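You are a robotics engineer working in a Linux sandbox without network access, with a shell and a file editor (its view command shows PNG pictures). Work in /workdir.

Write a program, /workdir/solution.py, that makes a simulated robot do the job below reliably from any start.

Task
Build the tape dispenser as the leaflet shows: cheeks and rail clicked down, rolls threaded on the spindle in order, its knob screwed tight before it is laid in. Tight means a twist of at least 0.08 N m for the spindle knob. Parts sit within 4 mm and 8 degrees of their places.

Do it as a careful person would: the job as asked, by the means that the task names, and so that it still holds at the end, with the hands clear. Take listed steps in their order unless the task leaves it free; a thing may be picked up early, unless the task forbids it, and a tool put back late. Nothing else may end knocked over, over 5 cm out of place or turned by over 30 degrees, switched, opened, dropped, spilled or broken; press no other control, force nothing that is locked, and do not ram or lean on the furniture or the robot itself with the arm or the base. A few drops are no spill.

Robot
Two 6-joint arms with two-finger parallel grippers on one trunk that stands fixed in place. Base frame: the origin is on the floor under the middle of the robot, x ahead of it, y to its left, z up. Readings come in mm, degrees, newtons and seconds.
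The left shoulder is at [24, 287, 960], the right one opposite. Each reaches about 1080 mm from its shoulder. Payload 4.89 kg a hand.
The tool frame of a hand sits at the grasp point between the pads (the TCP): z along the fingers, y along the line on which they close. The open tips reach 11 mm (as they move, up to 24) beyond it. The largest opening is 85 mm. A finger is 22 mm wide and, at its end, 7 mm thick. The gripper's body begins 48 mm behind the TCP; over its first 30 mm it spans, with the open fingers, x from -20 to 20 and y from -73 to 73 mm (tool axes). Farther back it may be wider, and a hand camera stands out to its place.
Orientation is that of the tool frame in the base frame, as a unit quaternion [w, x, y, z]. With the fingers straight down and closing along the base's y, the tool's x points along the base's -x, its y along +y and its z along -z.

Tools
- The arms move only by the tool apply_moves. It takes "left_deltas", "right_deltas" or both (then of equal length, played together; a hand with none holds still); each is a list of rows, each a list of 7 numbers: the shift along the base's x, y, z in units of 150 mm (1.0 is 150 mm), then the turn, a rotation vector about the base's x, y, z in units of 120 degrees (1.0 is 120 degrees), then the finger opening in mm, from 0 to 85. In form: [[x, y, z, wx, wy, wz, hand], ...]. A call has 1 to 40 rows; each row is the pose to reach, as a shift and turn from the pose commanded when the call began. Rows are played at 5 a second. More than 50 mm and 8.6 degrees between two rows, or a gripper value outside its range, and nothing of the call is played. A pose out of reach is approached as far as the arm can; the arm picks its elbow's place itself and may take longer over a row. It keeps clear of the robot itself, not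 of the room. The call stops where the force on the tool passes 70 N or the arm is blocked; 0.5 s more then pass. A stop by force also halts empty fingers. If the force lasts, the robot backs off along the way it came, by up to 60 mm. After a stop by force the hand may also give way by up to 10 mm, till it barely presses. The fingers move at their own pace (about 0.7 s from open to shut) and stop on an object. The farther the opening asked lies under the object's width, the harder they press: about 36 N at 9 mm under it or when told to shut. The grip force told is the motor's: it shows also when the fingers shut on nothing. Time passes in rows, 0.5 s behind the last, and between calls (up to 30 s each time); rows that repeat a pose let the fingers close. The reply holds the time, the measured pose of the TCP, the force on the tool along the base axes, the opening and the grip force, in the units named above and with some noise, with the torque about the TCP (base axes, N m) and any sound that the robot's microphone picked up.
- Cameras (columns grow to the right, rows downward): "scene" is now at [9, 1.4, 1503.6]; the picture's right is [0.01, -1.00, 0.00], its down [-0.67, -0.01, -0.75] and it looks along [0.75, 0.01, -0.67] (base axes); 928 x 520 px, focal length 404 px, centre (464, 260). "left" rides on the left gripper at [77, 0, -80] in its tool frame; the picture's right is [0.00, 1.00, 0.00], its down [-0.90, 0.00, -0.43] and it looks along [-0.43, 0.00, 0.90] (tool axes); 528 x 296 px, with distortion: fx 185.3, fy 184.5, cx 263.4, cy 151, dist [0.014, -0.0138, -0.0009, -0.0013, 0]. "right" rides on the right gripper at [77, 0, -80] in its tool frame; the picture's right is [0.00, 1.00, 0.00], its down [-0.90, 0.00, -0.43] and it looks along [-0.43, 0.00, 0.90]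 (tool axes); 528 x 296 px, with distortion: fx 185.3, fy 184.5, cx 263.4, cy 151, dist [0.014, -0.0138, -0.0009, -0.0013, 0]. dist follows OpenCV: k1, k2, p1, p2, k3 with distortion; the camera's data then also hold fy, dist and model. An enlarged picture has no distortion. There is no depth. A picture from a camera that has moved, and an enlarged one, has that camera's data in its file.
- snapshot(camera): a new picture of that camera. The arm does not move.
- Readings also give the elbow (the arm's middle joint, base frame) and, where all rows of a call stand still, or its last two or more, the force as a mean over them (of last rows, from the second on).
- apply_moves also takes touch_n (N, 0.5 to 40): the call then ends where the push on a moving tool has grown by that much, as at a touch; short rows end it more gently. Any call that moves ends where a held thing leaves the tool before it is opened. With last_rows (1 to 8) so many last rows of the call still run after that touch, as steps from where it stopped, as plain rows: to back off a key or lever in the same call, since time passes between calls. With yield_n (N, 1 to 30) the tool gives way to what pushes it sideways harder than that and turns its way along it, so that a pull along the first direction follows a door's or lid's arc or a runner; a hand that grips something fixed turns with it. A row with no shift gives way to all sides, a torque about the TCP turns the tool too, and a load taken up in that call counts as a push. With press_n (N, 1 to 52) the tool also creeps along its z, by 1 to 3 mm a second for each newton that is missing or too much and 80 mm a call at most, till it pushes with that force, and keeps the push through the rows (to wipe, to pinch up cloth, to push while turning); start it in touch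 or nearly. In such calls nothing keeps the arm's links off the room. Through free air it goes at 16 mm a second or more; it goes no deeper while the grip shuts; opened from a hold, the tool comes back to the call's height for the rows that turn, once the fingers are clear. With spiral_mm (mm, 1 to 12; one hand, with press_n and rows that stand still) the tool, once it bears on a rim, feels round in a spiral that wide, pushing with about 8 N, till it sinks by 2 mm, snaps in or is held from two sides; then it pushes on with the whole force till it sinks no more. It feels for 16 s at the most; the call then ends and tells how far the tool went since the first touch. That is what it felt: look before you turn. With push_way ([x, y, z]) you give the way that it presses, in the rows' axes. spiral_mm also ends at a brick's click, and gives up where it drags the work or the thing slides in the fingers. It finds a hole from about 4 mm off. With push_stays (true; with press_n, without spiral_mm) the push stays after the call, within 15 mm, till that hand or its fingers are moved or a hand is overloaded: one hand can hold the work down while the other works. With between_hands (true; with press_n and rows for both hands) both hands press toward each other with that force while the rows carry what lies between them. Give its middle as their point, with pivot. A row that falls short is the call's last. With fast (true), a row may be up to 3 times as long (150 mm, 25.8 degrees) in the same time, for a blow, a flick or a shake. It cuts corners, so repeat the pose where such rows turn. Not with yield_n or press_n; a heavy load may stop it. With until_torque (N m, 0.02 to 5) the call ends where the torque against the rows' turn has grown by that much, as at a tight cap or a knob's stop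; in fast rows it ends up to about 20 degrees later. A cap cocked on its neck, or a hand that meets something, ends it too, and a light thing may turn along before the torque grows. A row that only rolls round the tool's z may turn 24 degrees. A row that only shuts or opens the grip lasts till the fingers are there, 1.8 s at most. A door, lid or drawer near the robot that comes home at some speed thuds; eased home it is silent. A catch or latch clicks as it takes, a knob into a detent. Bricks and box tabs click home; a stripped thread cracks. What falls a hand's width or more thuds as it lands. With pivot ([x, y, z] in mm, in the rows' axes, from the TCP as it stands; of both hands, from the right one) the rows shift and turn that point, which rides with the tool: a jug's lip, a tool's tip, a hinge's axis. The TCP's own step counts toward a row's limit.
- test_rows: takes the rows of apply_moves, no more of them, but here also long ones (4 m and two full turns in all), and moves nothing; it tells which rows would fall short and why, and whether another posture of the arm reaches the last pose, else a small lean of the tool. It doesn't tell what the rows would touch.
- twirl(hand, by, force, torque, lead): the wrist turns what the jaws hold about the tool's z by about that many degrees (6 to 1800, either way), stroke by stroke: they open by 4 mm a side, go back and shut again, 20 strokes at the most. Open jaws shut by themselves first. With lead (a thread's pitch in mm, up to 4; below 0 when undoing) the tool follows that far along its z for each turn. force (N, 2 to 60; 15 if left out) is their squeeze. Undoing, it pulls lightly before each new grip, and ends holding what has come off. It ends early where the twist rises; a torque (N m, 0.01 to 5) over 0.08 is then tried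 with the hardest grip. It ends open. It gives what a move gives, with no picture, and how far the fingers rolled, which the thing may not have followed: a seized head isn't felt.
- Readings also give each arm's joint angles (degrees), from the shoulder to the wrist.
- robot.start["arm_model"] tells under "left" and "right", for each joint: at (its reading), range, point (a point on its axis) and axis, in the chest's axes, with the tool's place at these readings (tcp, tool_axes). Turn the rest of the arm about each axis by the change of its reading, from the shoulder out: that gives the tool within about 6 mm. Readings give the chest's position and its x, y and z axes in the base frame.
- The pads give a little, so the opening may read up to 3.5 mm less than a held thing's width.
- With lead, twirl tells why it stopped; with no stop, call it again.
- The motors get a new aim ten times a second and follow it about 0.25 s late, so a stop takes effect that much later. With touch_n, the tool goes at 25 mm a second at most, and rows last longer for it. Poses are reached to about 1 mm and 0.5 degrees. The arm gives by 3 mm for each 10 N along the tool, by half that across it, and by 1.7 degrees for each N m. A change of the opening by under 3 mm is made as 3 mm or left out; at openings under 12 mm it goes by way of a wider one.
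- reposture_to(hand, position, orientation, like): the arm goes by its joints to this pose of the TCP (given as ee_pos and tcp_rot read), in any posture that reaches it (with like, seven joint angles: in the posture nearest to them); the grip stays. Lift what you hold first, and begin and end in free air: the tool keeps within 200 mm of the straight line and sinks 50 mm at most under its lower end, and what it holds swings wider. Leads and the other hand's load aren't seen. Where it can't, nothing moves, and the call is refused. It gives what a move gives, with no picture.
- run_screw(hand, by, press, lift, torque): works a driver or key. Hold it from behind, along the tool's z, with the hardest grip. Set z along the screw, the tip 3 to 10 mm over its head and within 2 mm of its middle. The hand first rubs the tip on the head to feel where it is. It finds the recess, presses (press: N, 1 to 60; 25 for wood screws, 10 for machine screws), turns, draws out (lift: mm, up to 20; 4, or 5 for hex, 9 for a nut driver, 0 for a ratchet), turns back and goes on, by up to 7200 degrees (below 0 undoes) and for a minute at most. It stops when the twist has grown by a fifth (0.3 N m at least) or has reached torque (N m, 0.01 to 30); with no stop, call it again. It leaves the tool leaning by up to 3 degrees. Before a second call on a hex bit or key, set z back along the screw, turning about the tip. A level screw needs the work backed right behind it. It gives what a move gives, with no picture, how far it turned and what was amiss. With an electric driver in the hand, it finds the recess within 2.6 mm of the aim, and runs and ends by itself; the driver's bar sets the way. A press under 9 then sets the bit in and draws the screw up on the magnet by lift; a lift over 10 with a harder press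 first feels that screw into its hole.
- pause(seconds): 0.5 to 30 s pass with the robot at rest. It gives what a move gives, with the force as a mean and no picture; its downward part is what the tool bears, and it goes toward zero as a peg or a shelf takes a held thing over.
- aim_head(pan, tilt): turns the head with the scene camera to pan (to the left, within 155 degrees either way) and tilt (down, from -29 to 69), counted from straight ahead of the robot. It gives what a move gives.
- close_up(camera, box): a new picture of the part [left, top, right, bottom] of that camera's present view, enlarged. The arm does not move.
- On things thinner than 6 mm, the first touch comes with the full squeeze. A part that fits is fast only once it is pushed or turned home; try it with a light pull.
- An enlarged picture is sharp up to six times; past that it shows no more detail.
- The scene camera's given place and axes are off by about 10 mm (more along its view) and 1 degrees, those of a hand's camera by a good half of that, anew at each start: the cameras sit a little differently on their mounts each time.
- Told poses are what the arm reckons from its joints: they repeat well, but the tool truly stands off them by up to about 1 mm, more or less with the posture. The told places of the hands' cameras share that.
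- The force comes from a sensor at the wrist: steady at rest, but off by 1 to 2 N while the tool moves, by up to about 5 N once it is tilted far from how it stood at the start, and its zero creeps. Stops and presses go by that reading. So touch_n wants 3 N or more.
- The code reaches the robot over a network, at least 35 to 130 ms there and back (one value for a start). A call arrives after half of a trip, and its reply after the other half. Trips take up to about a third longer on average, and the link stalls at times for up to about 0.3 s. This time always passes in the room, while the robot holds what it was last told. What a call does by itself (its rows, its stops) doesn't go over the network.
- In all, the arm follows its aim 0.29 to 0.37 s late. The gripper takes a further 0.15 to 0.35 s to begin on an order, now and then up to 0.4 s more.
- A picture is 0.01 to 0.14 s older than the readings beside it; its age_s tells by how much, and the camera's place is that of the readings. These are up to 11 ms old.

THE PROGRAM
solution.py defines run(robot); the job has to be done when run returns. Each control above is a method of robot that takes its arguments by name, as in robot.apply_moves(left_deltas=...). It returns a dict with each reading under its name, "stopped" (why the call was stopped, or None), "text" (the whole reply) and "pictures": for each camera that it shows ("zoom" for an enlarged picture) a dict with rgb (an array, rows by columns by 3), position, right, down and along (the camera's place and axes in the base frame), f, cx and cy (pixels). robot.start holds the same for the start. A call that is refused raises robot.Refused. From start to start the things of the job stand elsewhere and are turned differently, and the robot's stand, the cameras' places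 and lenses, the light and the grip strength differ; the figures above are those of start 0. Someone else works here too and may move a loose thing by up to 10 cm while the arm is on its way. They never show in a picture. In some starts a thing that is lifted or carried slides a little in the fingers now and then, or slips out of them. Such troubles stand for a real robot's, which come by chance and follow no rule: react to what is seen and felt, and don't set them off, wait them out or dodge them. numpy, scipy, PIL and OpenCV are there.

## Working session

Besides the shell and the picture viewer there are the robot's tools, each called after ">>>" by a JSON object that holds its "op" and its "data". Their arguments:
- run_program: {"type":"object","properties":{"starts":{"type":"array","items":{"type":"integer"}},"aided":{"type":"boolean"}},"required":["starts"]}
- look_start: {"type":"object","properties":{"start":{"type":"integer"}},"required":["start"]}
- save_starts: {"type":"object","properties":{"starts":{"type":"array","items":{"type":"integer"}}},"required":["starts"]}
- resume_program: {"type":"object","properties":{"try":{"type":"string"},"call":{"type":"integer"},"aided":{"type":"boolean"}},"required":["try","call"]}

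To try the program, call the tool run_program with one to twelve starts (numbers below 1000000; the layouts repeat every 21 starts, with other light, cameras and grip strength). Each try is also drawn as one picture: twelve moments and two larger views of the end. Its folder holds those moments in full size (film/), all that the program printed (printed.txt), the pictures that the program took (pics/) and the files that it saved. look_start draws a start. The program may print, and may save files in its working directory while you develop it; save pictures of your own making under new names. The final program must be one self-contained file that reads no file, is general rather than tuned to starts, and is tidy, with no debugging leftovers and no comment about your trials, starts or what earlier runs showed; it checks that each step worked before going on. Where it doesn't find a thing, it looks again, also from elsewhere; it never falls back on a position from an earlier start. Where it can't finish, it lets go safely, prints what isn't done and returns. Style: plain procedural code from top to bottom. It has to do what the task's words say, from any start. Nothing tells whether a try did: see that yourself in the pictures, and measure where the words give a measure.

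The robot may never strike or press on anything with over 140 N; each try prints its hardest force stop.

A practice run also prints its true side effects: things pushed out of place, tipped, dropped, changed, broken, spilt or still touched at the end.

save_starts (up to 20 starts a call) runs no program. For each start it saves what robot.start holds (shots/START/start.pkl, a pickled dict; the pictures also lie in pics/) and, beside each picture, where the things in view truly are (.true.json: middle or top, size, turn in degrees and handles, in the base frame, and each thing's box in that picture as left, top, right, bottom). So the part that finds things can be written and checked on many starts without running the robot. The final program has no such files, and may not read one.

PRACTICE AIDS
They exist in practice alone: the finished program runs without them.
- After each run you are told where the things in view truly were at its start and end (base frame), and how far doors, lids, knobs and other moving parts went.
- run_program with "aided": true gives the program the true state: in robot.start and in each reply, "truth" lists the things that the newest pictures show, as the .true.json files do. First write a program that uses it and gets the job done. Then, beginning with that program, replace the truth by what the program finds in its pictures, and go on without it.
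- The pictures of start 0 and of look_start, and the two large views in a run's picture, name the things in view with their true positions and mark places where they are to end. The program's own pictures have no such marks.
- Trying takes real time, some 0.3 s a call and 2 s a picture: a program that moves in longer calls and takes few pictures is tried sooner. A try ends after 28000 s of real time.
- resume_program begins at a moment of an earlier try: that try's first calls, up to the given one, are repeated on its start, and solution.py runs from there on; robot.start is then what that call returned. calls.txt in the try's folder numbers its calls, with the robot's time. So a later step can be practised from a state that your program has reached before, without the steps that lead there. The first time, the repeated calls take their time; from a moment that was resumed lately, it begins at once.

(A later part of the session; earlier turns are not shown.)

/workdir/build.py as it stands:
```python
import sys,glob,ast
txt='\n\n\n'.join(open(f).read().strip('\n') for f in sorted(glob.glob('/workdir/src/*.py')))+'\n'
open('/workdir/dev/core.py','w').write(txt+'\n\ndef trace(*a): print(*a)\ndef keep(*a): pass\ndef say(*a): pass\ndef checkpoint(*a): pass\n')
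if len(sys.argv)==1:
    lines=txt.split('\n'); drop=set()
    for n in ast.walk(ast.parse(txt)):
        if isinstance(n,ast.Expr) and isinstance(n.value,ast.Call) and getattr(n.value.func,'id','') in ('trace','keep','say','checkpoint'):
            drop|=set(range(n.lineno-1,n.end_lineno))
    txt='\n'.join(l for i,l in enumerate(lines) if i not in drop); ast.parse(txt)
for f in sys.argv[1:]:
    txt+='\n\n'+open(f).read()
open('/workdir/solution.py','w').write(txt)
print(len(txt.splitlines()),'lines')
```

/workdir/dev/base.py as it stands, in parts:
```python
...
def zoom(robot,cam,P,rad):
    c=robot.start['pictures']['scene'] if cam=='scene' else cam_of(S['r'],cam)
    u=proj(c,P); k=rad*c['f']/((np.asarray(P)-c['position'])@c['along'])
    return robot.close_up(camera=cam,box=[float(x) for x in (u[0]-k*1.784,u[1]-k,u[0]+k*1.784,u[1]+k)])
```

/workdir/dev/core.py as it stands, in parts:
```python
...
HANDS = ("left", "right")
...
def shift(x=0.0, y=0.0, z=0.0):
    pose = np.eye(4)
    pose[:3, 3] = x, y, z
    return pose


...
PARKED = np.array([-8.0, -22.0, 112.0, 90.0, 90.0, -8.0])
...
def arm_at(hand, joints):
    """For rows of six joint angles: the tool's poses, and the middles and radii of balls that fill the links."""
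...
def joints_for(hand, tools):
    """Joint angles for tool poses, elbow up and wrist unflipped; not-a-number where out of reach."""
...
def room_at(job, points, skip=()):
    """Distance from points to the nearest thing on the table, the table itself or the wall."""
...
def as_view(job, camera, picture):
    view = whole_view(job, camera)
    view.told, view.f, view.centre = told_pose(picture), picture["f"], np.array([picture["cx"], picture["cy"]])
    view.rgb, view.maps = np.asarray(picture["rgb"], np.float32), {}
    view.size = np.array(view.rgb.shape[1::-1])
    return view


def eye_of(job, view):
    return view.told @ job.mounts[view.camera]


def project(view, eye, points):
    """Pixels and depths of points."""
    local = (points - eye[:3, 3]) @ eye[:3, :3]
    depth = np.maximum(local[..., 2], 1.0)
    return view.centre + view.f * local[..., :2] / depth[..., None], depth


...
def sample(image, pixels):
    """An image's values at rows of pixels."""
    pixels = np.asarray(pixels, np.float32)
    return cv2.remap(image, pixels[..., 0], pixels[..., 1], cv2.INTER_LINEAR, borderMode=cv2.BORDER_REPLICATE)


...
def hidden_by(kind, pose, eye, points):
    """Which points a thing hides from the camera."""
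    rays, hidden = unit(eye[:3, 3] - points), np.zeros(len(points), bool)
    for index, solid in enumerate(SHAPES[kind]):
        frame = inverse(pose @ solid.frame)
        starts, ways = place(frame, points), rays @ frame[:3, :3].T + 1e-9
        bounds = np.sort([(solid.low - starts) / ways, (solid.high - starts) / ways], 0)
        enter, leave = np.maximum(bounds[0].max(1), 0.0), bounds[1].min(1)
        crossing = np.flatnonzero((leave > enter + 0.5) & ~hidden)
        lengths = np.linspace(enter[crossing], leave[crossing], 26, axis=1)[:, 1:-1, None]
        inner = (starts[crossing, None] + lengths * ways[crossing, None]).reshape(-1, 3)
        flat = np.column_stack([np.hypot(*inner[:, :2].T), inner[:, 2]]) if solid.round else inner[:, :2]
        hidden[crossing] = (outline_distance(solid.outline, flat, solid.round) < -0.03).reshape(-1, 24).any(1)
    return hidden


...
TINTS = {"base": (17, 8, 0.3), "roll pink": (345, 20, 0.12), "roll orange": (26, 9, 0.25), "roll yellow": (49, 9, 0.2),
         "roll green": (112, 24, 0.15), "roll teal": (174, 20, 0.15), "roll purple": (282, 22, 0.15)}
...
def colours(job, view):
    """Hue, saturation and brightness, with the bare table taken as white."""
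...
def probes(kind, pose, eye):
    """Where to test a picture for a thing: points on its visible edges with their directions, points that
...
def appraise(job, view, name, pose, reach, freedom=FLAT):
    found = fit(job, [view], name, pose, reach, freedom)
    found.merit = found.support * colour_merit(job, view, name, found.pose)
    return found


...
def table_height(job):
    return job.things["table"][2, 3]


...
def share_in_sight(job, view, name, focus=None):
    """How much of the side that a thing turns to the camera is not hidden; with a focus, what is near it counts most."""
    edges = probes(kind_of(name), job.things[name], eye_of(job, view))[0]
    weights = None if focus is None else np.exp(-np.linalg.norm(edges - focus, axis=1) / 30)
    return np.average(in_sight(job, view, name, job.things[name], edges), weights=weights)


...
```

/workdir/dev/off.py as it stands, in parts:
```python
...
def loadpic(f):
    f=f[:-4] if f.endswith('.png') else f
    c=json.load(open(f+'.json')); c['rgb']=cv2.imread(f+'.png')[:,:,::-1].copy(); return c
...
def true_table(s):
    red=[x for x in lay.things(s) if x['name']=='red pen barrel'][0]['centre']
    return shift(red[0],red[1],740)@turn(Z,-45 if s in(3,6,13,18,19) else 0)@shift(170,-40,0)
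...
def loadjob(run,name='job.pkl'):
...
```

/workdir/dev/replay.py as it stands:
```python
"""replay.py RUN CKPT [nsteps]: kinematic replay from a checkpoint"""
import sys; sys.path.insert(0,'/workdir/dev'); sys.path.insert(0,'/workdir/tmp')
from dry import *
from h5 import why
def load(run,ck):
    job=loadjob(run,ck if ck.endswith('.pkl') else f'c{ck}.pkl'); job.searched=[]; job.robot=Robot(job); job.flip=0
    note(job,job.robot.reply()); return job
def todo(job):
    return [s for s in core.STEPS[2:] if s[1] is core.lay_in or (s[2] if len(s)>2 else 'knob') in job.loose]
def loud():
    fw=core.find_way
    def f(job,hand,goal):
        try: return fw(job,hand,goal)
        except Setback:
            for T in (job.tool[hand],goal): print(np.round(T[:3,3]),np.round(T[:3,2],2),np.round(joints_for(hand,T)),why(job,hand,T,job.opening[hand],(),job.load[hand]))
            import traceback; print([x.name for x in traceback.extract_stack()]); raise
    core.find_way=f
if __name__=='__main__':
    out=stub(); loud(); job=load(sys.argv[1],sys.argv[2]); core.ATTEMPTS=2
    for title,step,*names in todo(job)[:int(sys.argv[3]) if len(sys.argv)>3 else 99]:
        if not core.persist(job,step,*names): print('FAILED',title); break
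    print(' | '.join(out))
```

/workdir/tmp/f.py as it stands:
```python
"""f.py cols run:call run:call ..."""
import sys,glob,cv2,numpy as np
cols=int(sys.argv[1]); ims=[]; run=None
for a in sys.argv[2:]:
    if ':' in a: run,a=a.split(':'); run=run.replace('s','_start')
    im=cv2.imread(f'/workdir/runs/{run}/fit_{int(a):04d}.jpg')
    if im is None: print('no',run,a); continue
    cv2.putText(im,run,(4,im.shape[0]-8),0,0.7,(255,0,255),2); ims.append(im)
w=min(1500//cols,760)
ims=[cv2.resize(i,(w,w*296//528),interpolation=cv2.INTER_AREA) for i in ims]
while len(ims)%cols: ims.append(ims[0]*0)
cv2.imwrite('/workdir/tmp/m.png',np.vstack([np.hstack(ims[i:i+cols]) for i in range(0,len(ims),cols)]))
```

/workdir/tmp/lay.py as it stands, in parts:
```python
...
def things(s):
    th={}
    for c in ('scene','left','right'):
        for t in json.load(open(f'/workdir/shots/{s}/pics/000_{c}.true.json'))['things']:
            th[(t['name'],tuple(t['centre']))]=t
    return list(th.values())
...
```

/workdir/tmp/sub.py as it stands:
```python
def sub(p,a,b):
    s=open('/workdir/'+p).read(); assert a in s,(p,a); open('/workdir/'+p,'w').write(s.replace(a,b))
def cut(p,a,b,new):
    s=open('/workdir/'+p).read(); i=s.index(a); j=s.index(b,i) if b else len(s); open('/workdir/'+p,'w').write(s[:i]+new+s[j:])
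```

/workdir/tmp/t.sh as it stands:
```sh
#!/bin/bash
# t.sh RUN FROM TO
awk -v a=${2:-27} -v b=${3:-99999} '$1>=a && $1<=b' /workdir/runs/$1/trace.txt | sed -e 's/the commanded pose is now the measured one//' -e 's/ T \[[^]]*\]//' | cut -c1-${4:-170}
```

```bash
cd /workdir; tmp/t.sh 031_start8 300 99999 260 | grep -v " again " | tail -50; grep -h "twirl\|holes" runs/031*/trace.txt | cut -c1-200
```

```text
303 in hand roll teal 0.64 44.0 [ 0.1  0.9 -0.7 -0.3]
304 look spindle [1.8 1.5] 0.33
307 touch True 0.5
309 ===== thread roll teal on robot time 959.2 cpu 407
313 roll purple right 0 0.96
315 look roll purple [-0.5  0.4] 0.57
317 look roll purple [ 0.2 -0.1] 0.56
321 in hand roll purple 0.66 44.0 [ 0.4  0.8 -0.1 -0.2]
322 look spindle [-0.1 -0.6] 0.36
325 touch True 0.3
327 ===== thread roll purple on robot time 1000.9 cpu 412
331 knob right -73 0.54
334 look knob [ 0.7 -0.3] 0.55
336 look knob [0.4 0.2] 0.49
342 look spindle [-1.2  2. ] 0.15
343 Setback the left arm fell short by 10 mm and 1 degrees < screw_knob reach_for move_in follow
345 Setback the left arm fell short by 9 mm and 1 degrees < free_hands withdraw follow
351 in hand knob 0.62 35.6 [ 1.3  0.4 -0.5  0.2]
353 touch True 0.9
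359 knob right -73 0.55
361 look knob [ 0.6 -0.5] 0.34
363 look knob [-0.1  0. ] 0.25
368 look spindle [-0.6  2. ] 0.15
369 Setback the left arm was stopped: stopped in row 13 (left hand): the arm was blocked (forearm on something outside);  < screw_knob reach_for move_in follow
375 in hand knob 0.63 35.1 [-0.1  0.6  2.8  0.3]
377 touch True 0.1
383 knob right -73 0.57
385 look knob [-0.8 -0.7] 0.34
387 look knob [-0.4  0.3] 0.3
392 look spindle [ 0.3 -1.3] 0.15
393 Setback the left arm was stopped: stopped in row 15 (left hand): the arm was blocked (forearm on something outside);  < screw_knob reach_for move_in follow
399 in hand knob 0.64 35.1 [-0.5  0.4  2.7  0.1]
401 touch True 0.3
407 knob right -73 0.56
409 look knob [-0.2  0.1] 0.34
411 look knob [0.  0.5] 0.24
416 look spindle [ 0.1 -0.5] 0.14
417 Setback the left arm fell short by 9 mm and 1 degrees < screw_knob reach_for move_in follow
419 Setback the left arm fell short by 9 mm and 1 degrees < free_hands withdraw follow
425 in hand knob 0.64 35.1 [-0.2  0.2  0.3  0.1]
427 touch True 0.0
431 ===== end robot time 1279.0 cpu 429
122 holes 0.16
308 twirl F [0.0, 0.4, -0.1] T [-0.1, 0.02, 0.02] gap 52.0 fingers rolled: 1050.0 strokes: 7
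309 twirl F [0.1, 0.2, -0.4] T [-0.06, 0.03, 0.03] gap 52.0 fingers rolled: 900.0 strokes: 6
310 twirl F [0.1, 0.0, -0.4] T [-0.03, 0.01, 0.0] gap 52.0 fingers rolled: 203.0 strokes: 4 stopped: the twist at the wrist rose to the torque asked for
251 holes 0.23
140 holes 1.0
183 holes 0.98
```

```bash
cd /workdir; ls -la --time-style=full-iso runs/031_start0 runs/031_start7 runs/031_start0/pics runs/031_start7/pics | head -60; cat runs/031_start7/trace.txt runs/031_start0/printed.txt; ls -la --time-style=full-iso runs/031_start4/c*.pkl runs/031_start6/c*.pkl runs/031_start4/solution.py| cut -c24-; grep -h "find the parts" runs/0*/trace.txt; dmesg 2>/dev/null | tail -5
```

```text
runs/031_start0:
total 132
drwxr-xr-x  4 agent agent   4096 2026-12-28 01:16:37.833031912 +0000 .
drwxr-xr-x 71 agent agent   4096 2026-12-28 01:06:27.221006158 +0000 ..
drwxr-xr-x  2 agent agent   4096 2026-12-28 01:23:33.073049426 +0000 .link
drwxr-xr-x  2 agent agent   4096 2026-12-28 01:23:31.895221820 +0000 pics
-rw-r--r--  1 agent agent      0 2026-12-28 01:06:06.865005299 +0000 printed.txt
-rw-r--r--  1 agent agent 114167 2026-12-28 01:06:06.526886665 +0000 solution.py
-rw-r--r--  1 agent agent   3321 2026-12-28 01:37:57.841085901 +0000 trace.txt

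runs/031_start0/pics:
total 6548
drwxr-xr-x 2 agent agent   4096 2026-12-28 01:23:31.895221820 +0000 .
drwxr-xr-x 4 agent agent   4096 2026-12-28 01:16:37.833031912 +0000 ..
-rw-r--r-- 1 agent agent    272 1970-01-01 00:00:00.000000000 +0000 000_left.json
-rw-r--r-- 1 agent agent 247789 1970-01-01 00:00:00.000000000 +0000 000_left.png
-rw-r--r-- 1 agent agent    274 1970-01-01 00:00:00.000000000 +0000 000_right.json
-rw-r--r-- 1 agent agent 213820 1970-01-01 00:00:00.000000000 +0000 000_right.png
-rw-r--r-- 1 agent agent    191 1970-01-01 00:00:00.000000000 +0000 000_scene.json
-rw-r--r-- 1 agent agent 721357 1970-01-01 00:00:00.000000000 +0000 000_scene.png
-rw-r--r-- 1 agent agent    191 1970-01-01 00:00:00.000000000 +0000 004_scene.json
-rw-r--r-- 1 agent agent 732216 1970-01-01 00:00:00.000000000 +0000 004_scene.png
-rw-r--r-- 1 agent agent    190 1970-01-01 00:00:00.000000000 +0000 005_scene.json
-rw-r--r-- 1 agent agent 732294 1970-01-01 00:00:00.000000000 +0000 005_scene.png
-rw-r--r-- 1 agent agent    192 1970-01-01 00:00:00.000000000 +0000 006_zoom.json
-rw-r--r-- 1 agent agent 700636 1970-01-01 00:00:00.000000000 +0000 006_zoom.png
-rw-r--r-- 1 agent agent    192 1970-01-01 00:00:00.000000000 +0000 007_zoom.json
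-rw-r--r-- 1 agent agent 704713 1970-01-01 00:00:00.000000000 +0000 007_zoom.png
-rw-r--r-- 1 agent agent    193 1970-01-01 00:00:00.000000000 +0000 008_zoom.json
-rw-r--r-- 1 agent agent 685465 1970-01-01 00:00:00.000000000 +0000 008_zoom.png
-rw-r--r-- 1 agent agent    191 1970-01-01 00:00:00.000000000 +0000 011_zoom.json
-rw-r--r-- 1 agent agent 251205 1970-01-01 00:00:00.000000000 +0000 011_zoom.png
-rw-r--r-- 1 agent agent    199 1970-01-01 00:00:00.000000000 +0000 014_zoom.json
-rw-r--r-- 1 agent agent 246089 1970-01-01 00:00:00.000000000 +0000 014_zoom.png
-rw-r--r-- 1 agent agent    200 1970-01-01 00:00:00.000000000 +0000 017_zoom.json
-rw-r--r-- 1 agent agent 240071 1970-01-01 00:00:00.000000000 +0000 017_zoom.png
-rw-r--r-- 1 agent agent    196 1970-01-01 00:00:00.000000000 +0000 020_zoom.json
-rw-r--r-- 1 agent agent 256086 1970-01-01 00:00:00.000000000 +0000 020_zoom.png
-rw-r--r-- 1 agent agent    192 1970-01-01 00:00:00.000000000 +0000 024_zoom.json
-rw-r--r-- 1 agent agent 216499 1970-01-01 00:00:00.000000000 +0000 024_zoom.png
-rw-r--r-- 1 agent agent    197 1970-01-01 00:00:00.000000000 +0000 027_zoom.json
-rw-r--r-- 1 agent agent 216901 1970-01-01 00:00:00.000000000 +0000 027_zoom.png
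-rw-r--r-- 1 agent agent    195 1970-01-01 00:00:00.000000000 +0000 031_zoom.json
-rw-r--r-- 1 agent agent 210929 1970-01-01 00:00:00.000000000 +0000 031_zoom.png
-rw-r--r-- 1 agent agent    194 1970-01-01 00:00:00.000000000 +0000 034_zoom.json
-rw-r--r-- 1 agent agent 217855 1970-01-01 00:00:00.000000000 +0000 034_zoom.png

runs/031_start7:
total 8364
drwxr-xr-x  4 agent agent    4096 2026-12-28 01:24:37.025052124 +0000 .
drwxr-xr-x 71 agent agent    4096 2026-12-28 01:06:27.221006158 +0000 ..
drwxr-xr-x  2 agent agent    4096 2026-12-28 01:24:41.109052296 +0000 .link
-rw-r--r--  1 agent agent 4212350 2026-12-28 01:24:10.365050999 +0000 c26.pkl
-rw-r--r--  1 agent agent 4212350 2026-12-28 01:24:37.065052125 +0000 c29.pkl
drwxr-xr-x  2 agent agent    4096 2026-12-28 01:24:41.099394029 +0000 pics
-rw-r--r--  1 agent agent       0 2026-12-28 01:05:45.431036556 +0000 printed.txt
-rw-r--r--  1 agent agent  114167 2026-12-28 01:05:45.087793860 +0000 solution.py
-rw-r--r--  1 agent agent    3743 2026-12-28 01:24:43.465052395 +0000 trace.txt

runs/031_start7/pics:
7 base 0.49/0.38
7 spindle 0.51/0.46
7 cheek one 0.66/0.61
7 cheek two 0.66/0.59
7 rail 0.58/0.51
7 knob 0.49/0.43
7 roll pink 0.30/0.26
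7 roll orange 0.48/0.39
7 roll yellow 0.34/0.26
7 roll green 0.44/0.39
7 roll teal 0.43/0.36
7 roll purple 0.57/0.49
26 again base left 0.48 0.35
26 again rail left 0.42 0.39
26 again roll pink left 0.28 0.2
26 again roll orange left 0.45 0.39
26 again roll teal left 0.42 0.36
26 again roll purple left 0.42 0.37
26 again base left 0.47 0.37
26 again rail left 0.43 0.38
26 again roll pink left 0.27 0.17
26 again roll orange left 0.42 0.37
26 again roll teal left 0.4 0.33
26 again roll purple left 0.42 0.39
26 again base left 0.41 0.29
26 again roll orange left 0.44 0.37
26 again roll teal left 0.39 0.31
26 again base left 0.34 0.25
26 again cheek one left 0.49 0.37
26 again roll orange left 0.41 0.36
26 again roll teal left 0.38 0.31
26 again roll purple left 0.41 0.4
26 again base right 0.5 0.35
26 again rail right 0.56 0.54
26 again roll pink right 0.3 0.25
26 again roll orange right 0.44 0.41
26 again roll yellow right 0.37 0.29
26 again roll teal right 0.41 0.35
26 again roll purple right 0.52 0.48
26 again roll pink right 0.3 0.26
26 again roll orange right 0.44 0.39
26 again roll teal right 0.42 0.37
26 again roll purple right 0.54 0.49
26 again base right 0.45 0.35
26 again roll pink right 0.25 0.2
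26 again roll orange right 0.46 0.43
26 again roll teal right 0.34 0.24
26 again base right 0.42 0.32
26 again cheek one right 0.65 0.55
26 again roll pink right 0.26 0.21
26 again roll orange right 0.47 0.39
26 again roll teal right 0.38 0.3
26 again roll purple right 0.44 0.35
26 38
26 again base left 0.49 0.39
26 again rail left 0.51 0.49
26 again roll pink left 0.33 0.23
26 again roll orange left 0.48 0.41
26 again roll teal left 0.45 0.37
26 again roll purple left 0.51 0.46
26 again base left 0.5 0.43
26 again rail left 0.56 0.53
26 again roll pink left 0.31 0.19
26 again roll orange left 0.48 0.43
26 again roll teal left 0.44 0.38
26 again roll purple left 0.5 0.5
26 again base left 0.47 0.4
26 again cheek one left 0.42 0.33
26 again roll orange left 0.51 0.43
26 again roll teal left 0.44 0.34
26 again base left 0.54 0.46
26 again cheek one left 0.55 0.48
26 again roll orange left 0.47 0.43
26 again roll teal left 0.43 0.36
26 again roll purple left 0.44 0.43
26 again base right 0.52 0.39
26 again cheek two right 0.61 0.59
26 again rail right 0.56 0.54
26 again roll pink right 0.3 0.25
26 again roll orange right 0.44 0.42
26 again roll yellow right 0.36 0.29
26 again roll teal right 0.41 0.35
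26 again roll purple right 0.52 0.48
26 again cheek one right 0.66 0.58
26 again roll pink right 0.3 0.25
26 again roll orange right 0.45 0.4
26 again roll teal right 0.42 0.36
26 again roll purple right 0.55 0.49
26 again base right 0.49 0.41
26 again cheek one right 0.44 0.34
26 again roll pink right 0.26 0.21
26 again roll orange right 0.47 0.43
26 again roll teal right 0.34 0.24
26 again base right 0.46 0.37
26 again cheek one right 0.65 0.55
26 again roll pink right 0.28 0.23
26 again roll orange right 0.48 0.4
26 again roll teal right 0.38 0.32
26 again roll purple right 0.44 0.35
26 44
26 ===== find the parts robot time 107.4 cpu 191
29 again base scene 0.47 0.38
29 again spindle scene 0.49 0.38
29 again cheek one scene 0.66 0.61
29 again cheek two scene 0.65 0.59
29 again rail scene 0.58 0.52
29 again knob scene 0.47 0.41
29 again roll pink scene 0.31 0.26
29 again roll orange scene 0.48 0.4
29 again roll yellow scene 0.33 0.25
29 again roll green scene 0.45 0.39
29 again roll teal scene 0.43 0.36
29 again roll purple scene 0.57 0.48
29 comfort 1.0
29 ===== have the base within reach robot time 107.4 cpu 194
32 again base scene 0.47 0.38
t 4212790 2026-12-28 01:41:14.360526274 +0000 runs/031_start4/c116.pkl
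t 4213013 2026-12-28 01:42:19.149096922 +0000 runs/031_start4/c169.pkl
t 4213469 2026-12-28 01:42:45.196884345 +0000 runs/031_start4/c189.pkl
t 4213907 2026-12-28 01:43:12.165016404 +0000 runs/031_start4/c207.pkl
t 4214346 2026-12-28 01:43:37.121658344 +0000 runs/031_start4/c226.pkl
t 4214786 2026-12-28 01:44:00.693101205 +0000 runs/031_start4/c244.pkl
t 4212350 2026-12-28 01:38:54.663958745 +0000 runs/031_start4/c26.pkl
t 4215225 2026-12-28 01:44:24.538427770 +0000 runs/031_start4/c262.pkl
t 4215664 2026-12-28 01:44:50.056532801 +0000 runs/031_start4/c280.pkl
t 4212350 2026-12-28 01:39:03.895498348 +0000 runs/031_start4/c29.pkl
t 4215905 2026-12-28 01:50:36.293117891 +0000 runs/031_start4/c318.pkl
t 4216070 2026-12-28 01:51:36.009866712 +0000 runs/031_start4/c341.pkl
t 4212570 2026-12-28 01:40:03.321091193 +0000 runs/031_start4/c65.pkl
t  114167 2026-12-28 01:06:20.476982663 +0000 runs/031_start4/solution.py
t 4212412 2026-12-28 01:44:38.119581804 +0000 runs/031_start6/c140.pkl
t 4212631 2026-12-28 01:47:57.617444005 +0000 runs/031_start6/c214.pkl
t 4212191 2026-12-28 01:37:49.069085531 +0000 runs/031_start6/c25.pkl
t 4212854 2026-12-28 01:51:00.441118909 +0000 runs/031_start6/c299.pkl
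t 4212191 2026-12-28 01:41:10.396953739 +0000 runs/031_start6/c65.pkl
27 ===== find the parts robot time 105.0 cpu 206
27 ===== find the parts robot time 105.9 cpu 204
26 ===== find the parts robot time 104.1 cpu 206
27 ===== find the parts robot time 105.9 cpu 205
26 ===== find the parts robot time 104.8 cpu 203
27 ===== find the parts robot time 106.1 cpu 210
27 ===== find the parts robot time 108.3 cpu 197
27 ===== find the parts robot time 101.3 cpu 191
26 ===== find the parts robot time 112.8 cpu 268
25 ===== find the parts robot time 93.4 cpu 262
26 ===== find the parts robot time 107.4 cpu 191
26 ===== find the parts robot time 105.6 cpu 250
```

```bash
cd /workdir; ls dev exp; grep -h "find the parts" runs/02[5-9]*/trace.txt; cat runs/031_start0/pics/011_zoom.json; ls -la runs/031_start0/.link runs/031_start7/.link; nproc; python -c "
import numpy, threadpoolctl" ; python -c "
import numpy as np, cv2; print(np.__version__, cv2.__version__, cv2.getNumThreads()); np.show_config()" | grep -i -A3 "blas\|^[0-9]" | head -20; env | grep -i thread
```

```text
dev:
base.py
core.py
core_old.py
dry.py
kin.py
off.py
par.sh
replay.py
t1.py
t_cal.py
t_parts.py
t_shape.py
t_table.py

exp:
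aid.py
cont.py
drop.py
dump.py
e.py
e1.py
e2.py
e3.py
e4.py
e5.py
e6.py
e7.py
e8.py
survey_old.py
27 ===== find the parts robot time 105.0 cpu 206
27 ===== find the parts robot time 105.9 cpu 204
26 ===== find the parts robot time 104.1 cpu 206
27 ===== find the parts robot time 105.9 cpu 205
26 ===== find the parts robot time 104.8 cpu 203
27 ===== find the parts robot time 106.1 cpu 210
27 ===== find the parts robot time 108.3 cpu 197
27 ===== find the parts robot time 101.3 cpu 191
{"position": [696.9, -44.2, 1026.4], "right": [-0.0007, 1.0, 0.0015], "down": [0.9028, -0.0, 0.4299], "along": [0.4299, 0.0016, -0.9028], "f": 336.9, "cx": 244.8, "cy": 150.7, "age_s": 0.033}runs/031_start0/.link:
total 240
drwxr-xr-x 2 agent agent 4096 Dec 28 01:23 .
drwxr-xr-x 4 agent agent 4096 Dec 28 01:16 ..
-rw-r--r-- 1 agent agent 3029 Jan  1  1970 answer0
-rw-r--r-- 1 agent agent 1689 Jan  1  1970 answer1
-rw-r--r-- 1 agent agent 1709 Jan  1  1970 answer10
-rw-r--r-- 1 agent agent  166 Jan  1  1970 answer11
-rw-r--r-- 1 agent agent 1719 Jan  1  1970 answer12
-rw-r--r-- 1 agent agent  166 Jan  1  1970 answer13
-rw-r--r-- 1 agent agent 1715 Jan  1  1970 answer14
-rw-r--r-- 1 agent agent  166 Jan  1  1970 answer15
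-rw-r--r-- 1 agent agent 1717 Jan  1  1970 answer16
-rw-r--r-- 1 agent agent 1709 Jan  1  1970 answer17
-rw-r--r-- 1 agent agent  166 Jan  1  1970 answer18
-rw-r--r-- 1 agent agent 1731 Jan  1  1970 answer19
-rw-r--r-- 1 agent agent 1701 Jan  1  1970 answer2
-rw-r--r-- 1 agent agent  166 Jan  1  1970 answer20
-rw-r--r-- 1 agent agent 1733 Jan  1  1970 answer21
-rw-r--r-- 1 agent agent 1731 Jan  1  1970 answer22
-rw-r--r-- 1 agent agent  166 Jan  1  1970 answer23
-rw-r--r-- 1 agent agent 1727 Jan  1  1970 answer24
-rw-r--r-- 1 agent agent  166 Jan  1  1970 answer25
-rw-r--r-- 1 agent agent 1731 Jan  1  1970 answer26
-rw-r--r-- 1 agent agent   88 Jan  1  1970 answer3
-rw-r--r-- 1 agent agent   88 Jan  1  1970 answer4
-rw-r--r-- 1 agent agent  166 Jan  1  1970 answer5
-rw-r--r-- 1 agent agent  166 Jan  1  1970 answer6
-rw-r--r-- 1 agent agent  166 Jan  1  1970 answer7
-rw-r--r-- 1 agent agent 1695 Jan  1  1970 answer8
-rw-r--r-- 1 agent agent  166 Jan  1  1970 answer9
-rw-r--r-- 1 agent agent 1627 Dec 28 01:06 call1
-rw-r--r-- 1 agent agent 3325 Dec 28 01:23 call10
-rw-r--r-- 1 agent agent  150 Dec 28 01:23 call11
-rw-r--r-- 1 agent agent 5388 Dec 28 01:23 call12
-rw-r--r-- 1 agent agent  150 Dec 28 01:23 call13
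-rw-r--r-- 1 agent agent 4104 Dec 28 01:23 call14
-rw-r--r-- 1 agent agent  150 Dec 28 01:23 call15
-rw-r--r-- 1 agent agent 2474 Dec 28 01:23 call16
-rw-r--r-- 1 agent agent 2458 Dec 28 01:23 call17
-rw-r--r-- 1 agent agent  151 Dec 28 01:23 call18
-rw-r--r-- 1 agent agent 4204 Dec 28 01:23 call19
-rw-r--r-- 1 agent agent 1346 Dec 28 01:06 call2
-rw-r--r-- 1 agent agent  152 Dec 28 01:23 call20
-rw-r--r-- 1 agent agent 3047 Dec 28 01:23 call21
-rw-r--r-- 1 agent agent 2916 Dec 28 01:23 call22
-rw-r--r-- 1 agent agent  137 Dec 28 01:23 call23
-rw-r--r-- 1 agent agent 4161 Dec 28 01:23 call24
-rw-r--r-- 1 agent agent  151 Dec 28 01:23 call25
-rw-r--r-- 1 agent agent 2493 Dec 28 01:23 call26
-rw-r--r-- 1 agent agent   64 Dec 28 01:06 call3
-rw-r--r-- 1 agent agent   64 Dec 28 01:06 call4
-rw-r--r-- 1 agent agent  151 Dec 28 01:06 call5
-rw-r--r-- 1 agent agent  152 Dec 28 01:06 call6
-rw-r--r-- 1 agent agent  153 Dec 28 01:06 call7
-rw-r--r-- 1 agent agent 2767 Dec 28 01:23 call8
-rw-r--r-- 1 agent agent  149 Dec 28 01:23 call9
-rw-r--r-- 1 agent agent    5 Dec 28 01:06 pid
-rw-r--r-- 1 agent agent    0 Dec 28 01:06 up

runs/031_start7/.link:
total 288
drwxr-xr-x 2 agent agent 4096 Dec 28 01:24 .
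drwxr-xr-x 4 agent agent 4096 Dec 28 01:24 ..
-rw-r--r-- 1 agent agent 3033 Jan  1  1970 answer0
-rw-r--r-- 1 agent agent 1695 Jan  1  1970 answer1
-rw-r--r-- 1 agent agent 1713 Jan  1  1970 answer10
-rw-r--r-- 1 agent agent  166 Jan  1  1970 answer11
-rw-r--r-- 1 agent agent 1711 Jan  1  1970 answer12
-rw-r--r-- 1 agent agent  166 Jan  1  1970 answer13
-rw-r--r-- 1 agent agent 1715 Jan  1  1970 answer14
-rw-r--r-- 1 agent agent  166 Jan  1  1970 answer15
-rw-r--r-- 1 agent agent 1715 Jan  1  1970 answer16
-rw-r--r-- 1 agent agent 1707 Jan  1  1970 answer17
-rw-r--r-- 1 agent agent  166 Jan  1  1970 answer18
-rw-r--r-- 1 agent agent 1729 Jan  1  1970 answer19
-rw-r--r-- 1 agent agent 1717 Jan  1  1970 answer2
-rw-r--r-- 1 agent agent  166 Jan  1  1970 answer20
-rw-r--r-- 1 agent agent 1733 Jan  1  1970 answer21
-rw-r--r-- 1 agent agent 1721 Jan  1  1970 answer22
-rw-r--r-- 1 agent agent  166 Jan  1  1970 answer23
-rw-r--r-- 1 agent agent 1733 Jan  1  1970 answer24
-rw-r--r-- 1 agent agent  166 Jan  1  1970 answer25
-rw-r--r-- 1 agent agent 1725 Jan  1  1970 answer26
-rw-r--r-- 1 agent agent  166 Jan  1  1970 answer27
-rw-r--r-- 1 agent agent  166 Jan  1  1970 answer28
-rw-r--r-- 1 agent agent  166 Jan  1  1970 answer29
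-rw-r--r-- 1 agent agent   88 Jan  1  1970 answer3
-rw-r--r-- 1 agent agent  166 Jan  1  1970 answer30
-rw-r--r-- 1 agent agent  166 Jan  1  1970 answer31
-rw-r--r-- 1 agent agent  166 Jan  1  1970 answer32
-rw-r--r-- 1 agent agent   88 Jan  1  1970 answer4
-rw-r--r-- 1 agent agent  166 Jan  1  1970 answer5
-rw-r--r-- 1 agent agent  166 Jan  1  1970 answer6
-rw-r--r-- 1 agent agent  166 Jan  1  1970 answer7
-rw-r--r-- 1 agent agent 1719 Jan  1  1970 answer8
-rw-r--r-- 1 agent agent  166 Jan  1  1970 answer9
-rw-r--r-- 1 agent agent 1909 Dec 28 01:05 call1
-rw-r--r-- 1 agent agent 4014 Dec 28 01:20 call10
-rw-r--r-- 1 agent agent  151 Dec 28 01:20 call11
-rw-r--r-- 1 agent agent 5385 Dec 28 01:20 call12
-rw-r--r-- 1 agent agent  136 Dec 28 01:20 call13
-rw-r--r-- 1 agent agent 4104 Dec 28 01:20 call14
-rw-r--r-- 1 agent agent  148 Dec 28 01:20 call15
-rw-r--r-- 1 agent agent 2475 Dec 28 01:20 call16
-rw-r--r-- 1 agent agent 2604 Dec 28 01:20 call17
-rw-r--r-- 1 agent agent  153 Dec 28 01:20 call18
-rw-r--r-- 1 agent agent 4140 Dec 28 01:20 call19
-rw-r--r-- 1 agent agent 1780 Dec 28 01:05 call2
-rw-r--r-- 1 agent agent  138 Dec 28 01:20 call20
-rw-r--r-- 1 agent agent 3048 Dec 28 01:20 call21
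-rw-r--r-- 1 agent agent 2938 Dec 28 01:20 call22
-rw-r--r-- 1 agent agent  138 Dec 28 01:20 call23
-rw-r--r-- 1 agent agent 4181 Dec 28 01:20 call24
-rw-r--r-- 1 agent agent  135 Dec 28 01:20 call25
-rw-r--r-- 1 agent agent 2499 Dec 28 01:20 call26
-rw-r--r-- 1 agent agent  149 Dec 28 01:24 call27
-rw-r--r-- 1 agent agent  150 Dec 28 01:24 call28
-rw-r--r-- 1 agent agent  151 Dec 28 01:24 call29
-rw-r--r-- 1 agent agent   64 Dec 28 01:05 call3
-rw-r--r-- 1 agent agent  149 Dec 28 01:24 call30
-rw-r--r-- 1 agent agent  150 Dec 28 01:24 call31
-rw-r--r-- 1 agent agent  151 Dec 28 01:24 call32
-rw-r--r-- 1 agent agent   64 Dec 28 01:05 call4
-rw-r--r-- 1 agent agent  148 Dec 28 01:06 call5
-rw-r--r-- 1 agent agent  150 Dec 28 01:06 call6
-rw-r--r-- 1 agent agent  150 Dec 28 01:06 call7
-rw-r--r-- 1 agent agent 2387 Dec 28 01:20 call8
-rw-r--r-- 1 agent agent  135 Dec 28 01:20 call9
-rw-r--r-- 1 agent agent    5 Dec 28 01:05 pid
-rw-r--r-- 1 agent agent    0 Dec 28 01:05 up
2
2.3.5 4.12.0 2
{
  "Compilers": {
    "c": {
--
    "blas": {
      "name": "scipy-openblas",
      "found": true,
      "version": "0.3.30",
      "detection method": "pkgconfig",
      "openblas configuration": "OpenBLAS 0.3.30  USE64BITINT DYNAMIC_ARCH NO_AFFINITY Haswell MAX_THREADS=64",
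      "pc file directory": "/project/.openblas"
    },
    "lapack": {
      "name": "scipy-openblas",
      "found": true,
      "version": "0.3.30",
      "detection method": "pkgconfig",Traceback (most recent call last):
  File "<string>", line 2, in <module>
    import numpy, threadpoolctl
ModuleNotFoundError: No module named 'threadpoolctl'
numpy/__config__.py:155: UserWarning: Install `pyyaml` for better output
  warnings.warn("Install `pyyaml` for better output", stacklevel=1)
```

```bash
cd /workdir; cat > tmp/a1.py <<'E'
import sys; sys.path.insert(0,'/workdir/dev')
from replay import *
np.set_printoptions(suppress=True,precision=1,linewidth=200)
for ck in ('s343.pkl','s369.pkl','s393.pkl'):
    job=loadjob('031_start8',ck)
    h='left'; print(h, job.tool[h][:3,3], job.tool[h][:3,2], joints_for(h,job.tool[h]))
    T,m,r=arm_at(h,joints_for(h,job.tool[h]))
    print(np.column_stack([m[0],r,room_at(job,m[0])-r])[[5,6,9,11,12,13,14,15,16,17,18,20,22]].tolist() and np.round(np.column_stack([m[0],r,room_at(job,m[0])-r])[[5,6,9,11,12,13,14,15,16,17,18,20,22]]).astype(int).tolist())
print(job.things['table'], true_table(8))
E
OMP_NUM_THREADS=1 python tmp/a1.py; tmp/t.sh 031_start8 0 300 250 | grep -B4 -A6 "Setback" | grep -v again; ls runs/031_start8/film
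```

```text
left [ 679.5 -264.5  829.2] [ 0.3 -0.9 -0.3] [[ 28.9  71.9  65.  203.7  46.6 -16.9]]
[[347, 104, 1092, 75, 125], [410, 219, 1092, 54, 146], [511, 163, 970, 54, 146], [578, 126, 888, 54, 88], [611, 108, 847, 54, 55], [645, 89, 806, 54, 14], [656, 109, 806, 54, 14], [632, 65, 806, 54, 14], [608, 22, 806, 54, 15], [584, -22, 806, 54, 22], [576, -18, 786, 54, 9], [618, -41, 898, 54, 106], [628, -78, 887, 54, 95]]
left [ 678.5 -255.1  829.2] [ 0.3 -0.9 -0.3] [[ 28.3  71.   66.9 204.4  46.1 -17.3]]
[[349, 108, 1098, 75, 125], [411, 224, 1098, 54, 146], [510, 170, 973, 54, 146], [576, 135, 890, 54, 84], [609, 117, 849, 54, 57], [642, 99, 807, 54, 15], [653, 119, 807, 54, 15], [629, 75, 807, 54, 15], [606, 31, 807, 54, 16], [582, -13, 807, 54, 23], [574, -9, 787, 54, 11], [617, -32, 899, 54, 107], [627, -69, 887, 54, 95]]
left [ 680.4 -264.9  840.2] [ 0.3 -0.9 -0.3] [[ 28.9  70.7  65.4 203.   46.7 -16.9]]
[[345, 105, 1100, 75, 125], [408, 220, 1100, 54, 146], [510, 164, 979, 54, 146], [578, 126, 898, 54, 90], [612, 108, 858, 54, 66], [646, 89, 818, 54, 25], [656, 108, 818, 54, 25], [632, 65, 818, 54, 25], [608, 21, 818, 54, 26], [584, -22, 818, 54, 32], [577, -18, 797, 54, 17], [619, -41, 909, 54, 117], [629, -78, 898, 54, 106]]
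[[  1.   -0.    0.  916.2]
 [  0.    1.    0.  210.6]
 [  0.    0.    1.  738.3]
 [  0.    0.    0.    1. ]] [[  1.   0.   0. 925.]
 [  0.   1.   0. 210.]
 [  0.   0.   1. 740.]
 [  0.   0.   0.   1.]]
158 look rail [-1.6 -0.3] 0.58
160 look rail [0.5 0.8] 0.49
166 in hand rail 0.55 23.7 [-4.3 -0.8  8.2 -3.3]
167 Setback the right arm was stopped: stopped in row 12 (right hand): the force on the tool changed by as much as was asked; the commanded pose now lies on the row's line, as far along as the tool got < mount set_on_pegs hand_over move_in follow
173 in hand rail 0.58 23.7 [ 1.1  1.2 -3.3  5.3]
175 touch True -2.2
00_0s.png
01_47s.png
02_90s.png
03_163s.png
04_218s.png
05_283s.png
06_404s.png
07_525s.png
08_652s.png
09_806s.png
10_1107s.png
11_1279s.png
```

View /workdir/runs/031_start8/film.png

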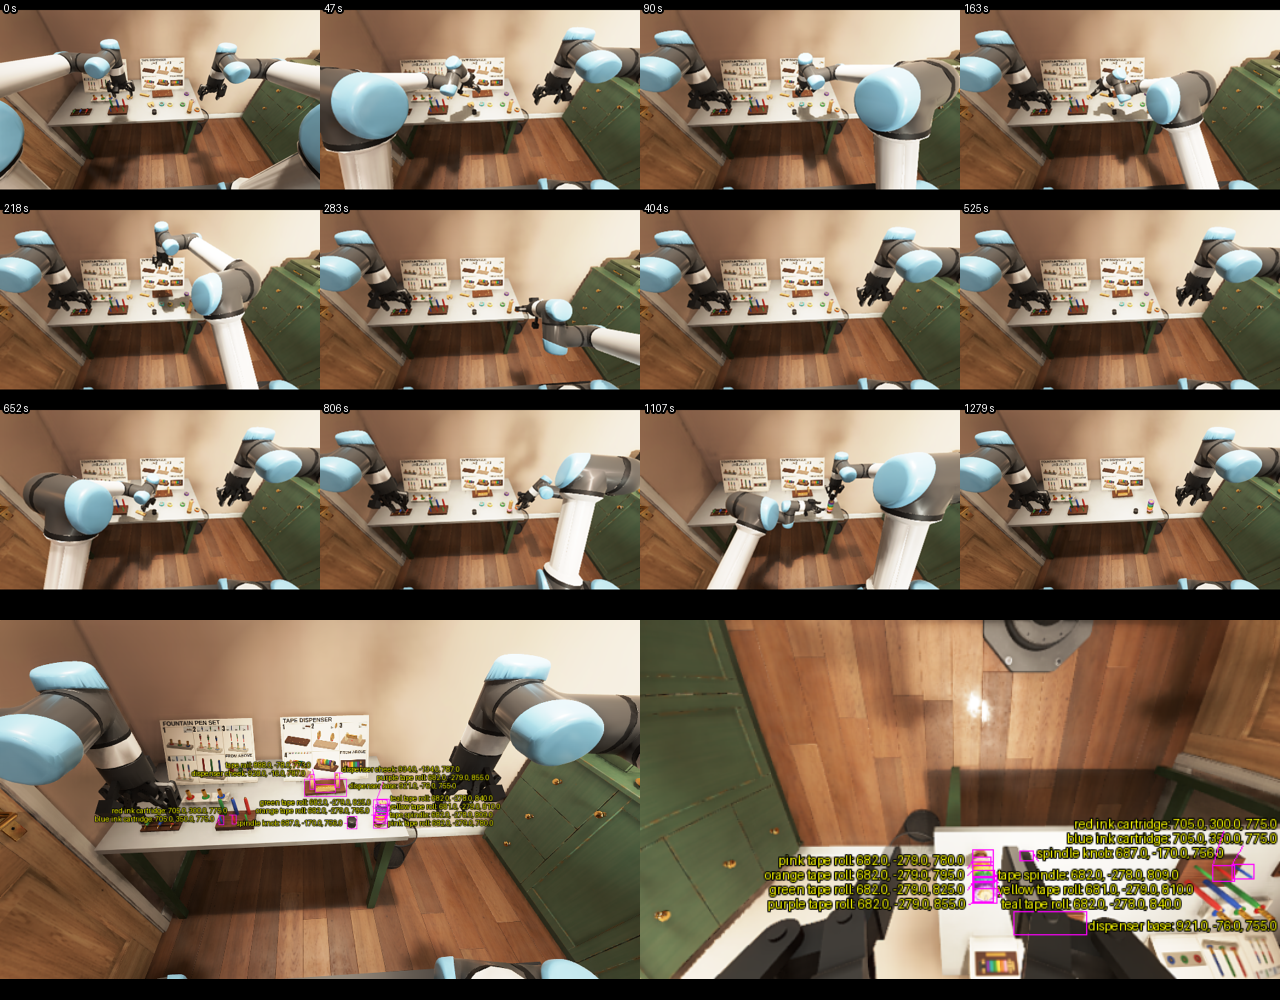

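```bash
cd /workdir; python tmp/f.py 3 031s8:160 166 173 342 031s6:52 53; cp tmp/m.png tmp/m1.png; python - <<'E'
import cv2,numpy as np,glob
f=sorted(glob.glob('/workdir/runs/031_start6/pics/*'))
print([x.split('/')[-1] for x in f[:16]])
a=cv2.imread('/workdir/tmp/m1.png'); b=[cv2.resize(cv2.imread(x),(750,420)) for x in f if x.endswith('zoom.png')][:2]
cv2.imwrite('/workdir/tmp/m.png',np.vstack([a,np.hstack(b)]))
E
```

```text
['000_left.json', '000_left.png', '000_right.json', '000_right.png', '000_scene.json', '000_scene.png', '004_scene.json', '004_scene.png', '005_scene.json', '005_scene.png', '006_zoom.json', '006_zoom.png', '007_zoom.json', '007_zoom.png', '008_zoom.json', '008_zoom.png']
```

View /workdir/tmp/m.png

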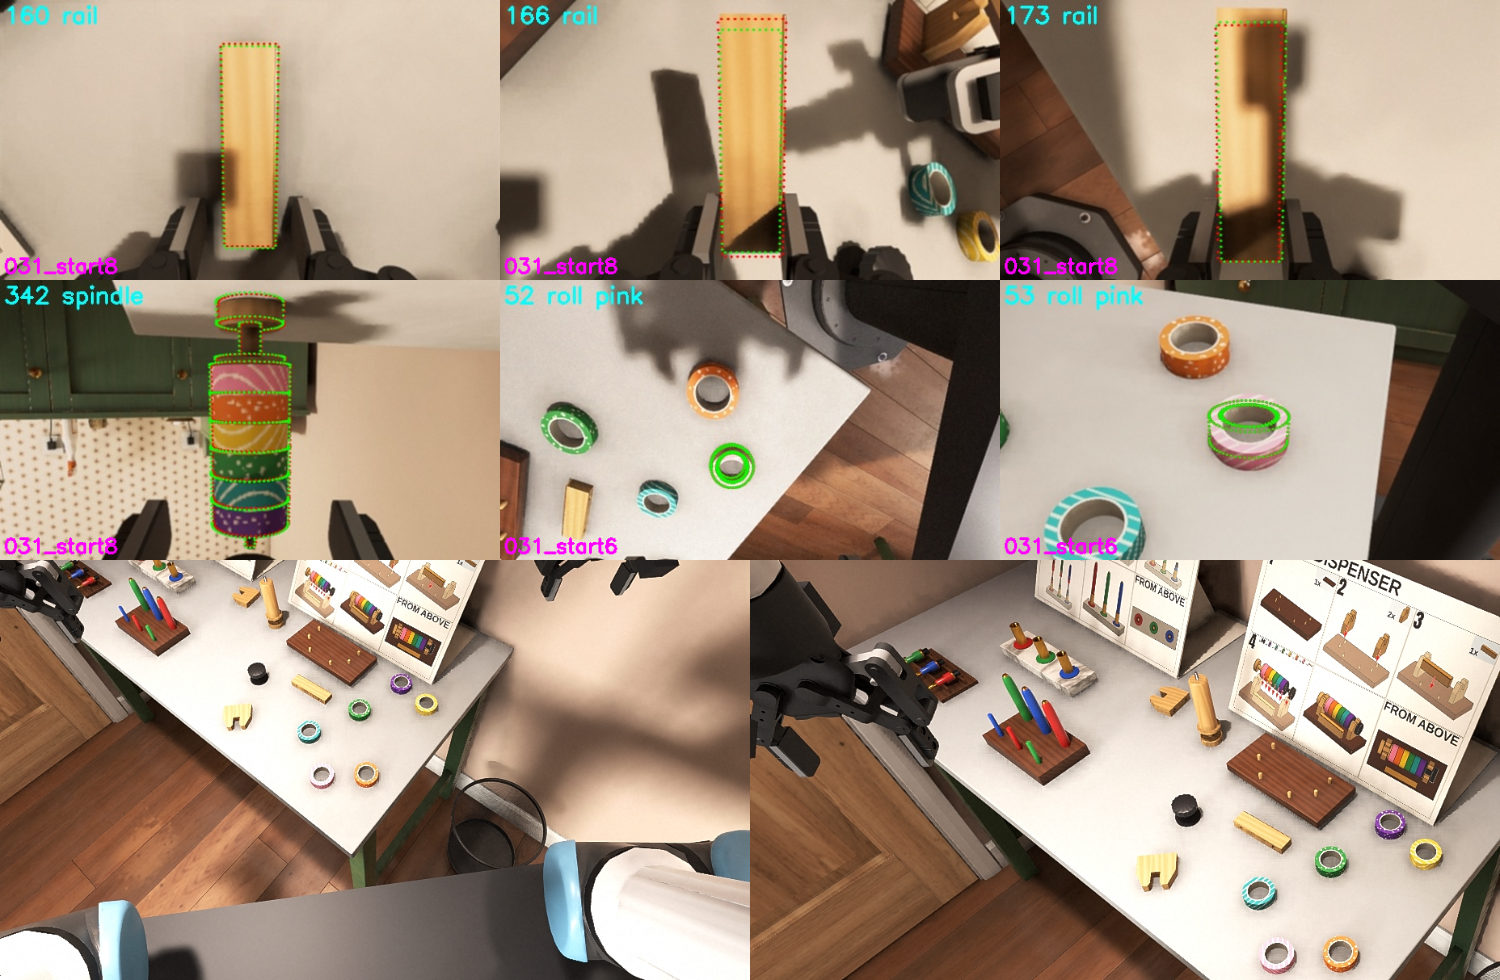

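```bash
cd /workdir; cat > tmp/p1.py <<'E'
import sys; sys.path.insert(0,'/workdir/tmp')
from sub import *
sub('src/50_vision.py','''        crossing = np.flatnonzero((leave > enter + 0.5) & ~hidden)
''','''        crossing = np.flatnonzero((leave > enter + 0.5) & ~hidden)
        if not len(crossing):
            continue
''')
E
python tmp/p1.py; python build.py exp/dump.py; cat > tmp/a4.py <<'E'
import sys; sys.path.insert(0,'/workdir/dev')
from off import *
import core
core.trace=lambda *a:None
import os
for d in sorted(glob.glob('/workdir/runs/031_*')+glob.glob('/workdir/runs/028_*')):
    run=d.split('/')[-1]; cs=sorted(glob.glob(d+'/c*.pkl'),key=lambda f:int(f.split('/c')[-1][:-4]) if 'calls' not in f else 999)
    if not cs: continue
    job=loadjob(run,cs[0].split('/')[-1])
    for h in HANDS: job.tool[h]=arm_at(h,PARKED)[0][0]
    pose=job.things.get('roll pink',shift(374,37,table_height(job)))
    job.things['roll pink']=pose
    views=[as_view(job,'scene',loadpic(f)) for f in sorted(glob.glob(d+'/pics/*zoom.png'))[:3]]
    v=max(views,key=lambda v:share_in_sight(job,v,'roll pink'))
    e=eye_of(job,v); _,_,inner,outer=probes('roll',pose,e)
    H,S,V=colours(job,v); g=lambda im,p:sample(im,project(v,e,p)[0][None])[0]
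    out=[]
    for t in [(345,20,0.12),(340,25,0.08),(335,25,0.06),(335,30,0.05)]:
        TINTS['roll pink']=t; v.maps.pop('roll pink',None); f=appraise(job,v,'roll pink',pose,4); out.append('%.2f/%.2f'%(f.support,f.merit))
    print(run,'in H',np.round(np.percentile((g(H,inner)+180)%360-180,[20,50,80])),'S',np.round(np.percentile(g(S,inner),[20,50,80]),2),'out S',np.round(np.percentile(g(S,outer),[50,80]),2),out)
E
OMP_NUM_THREADS=1 python tmp/a4.py
```

```text
2292 lines
028_start0 in H [-47. -28. -11.] S [0.08 0.15 0.3 ] out S [0.04 0.08] ['0.43/0.28', '0.43/0.29', '0.43/0.30', '0.43/0.26']
028_start1 in H [-21. -14.  -8.] S [0.15 0.21 0.33] out S [0.09 0.31] ['0.44/0.33', '0.44/0.30', '0.44/0.31', '0.44/0.25']
028_start12 in H [-28. -21. -14.] S [0.12 0.17 0.3 ] out S [0.06 0.09] ['0.39/0.32', '0.39/0.30', '0.39/0.30', '0.39/0.25']
028_start13 in H [-69. -12.  -6.] S [0.16 0.22 0.31] out S [0.13 0.16] ['0.38/0.31', '0.38/0.28', '0.38/0.31', '0.38/0.25']
028_start17 in H [-31. -26. -21.] S [0.08 0.15 0.23] out S [0.04 0.05] ['0.36/0.27', '0.36/0.28', '0.36/0.28', '0.36/0.25']
028_start2 in H [-22. -15. -11.] S [0.22 0.29 0.37] out S [0.08 0.13] ['0.32/0.24', '0.32/0.20', '0.32/0.20', '0.32/0.16']
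031_start4 in H [-29. -19. -12.] S [0.12 0.17 0.29] out S [0.08 0.11] ['0.35/0.27', '0.35/0.25', '0.35/0.26', '0.35/0.22']
031_start6 in H [-103.  -76.  -14.] S [0.04 0.06 0.2 ] out S [0.08 0.09] ['0.42/0.12', '0.42/0.08', '0.42/0.10', '0.42/0.05']
031_start7 in H [-20. -17. -13.] S [0.2  0.26 0.35] out S [0.03 0.06] ['0.31/0.28', '0.31/0.27', '0.31/0.27', '0.31/0.27']
031_start8 in H [21. 22. 23.] S [0.61 0.62 0.64] out S [0.63 0.64] ['0.00/0.00', '0.00/0.00', '0.00/0.00', '0.00/0.00']
```

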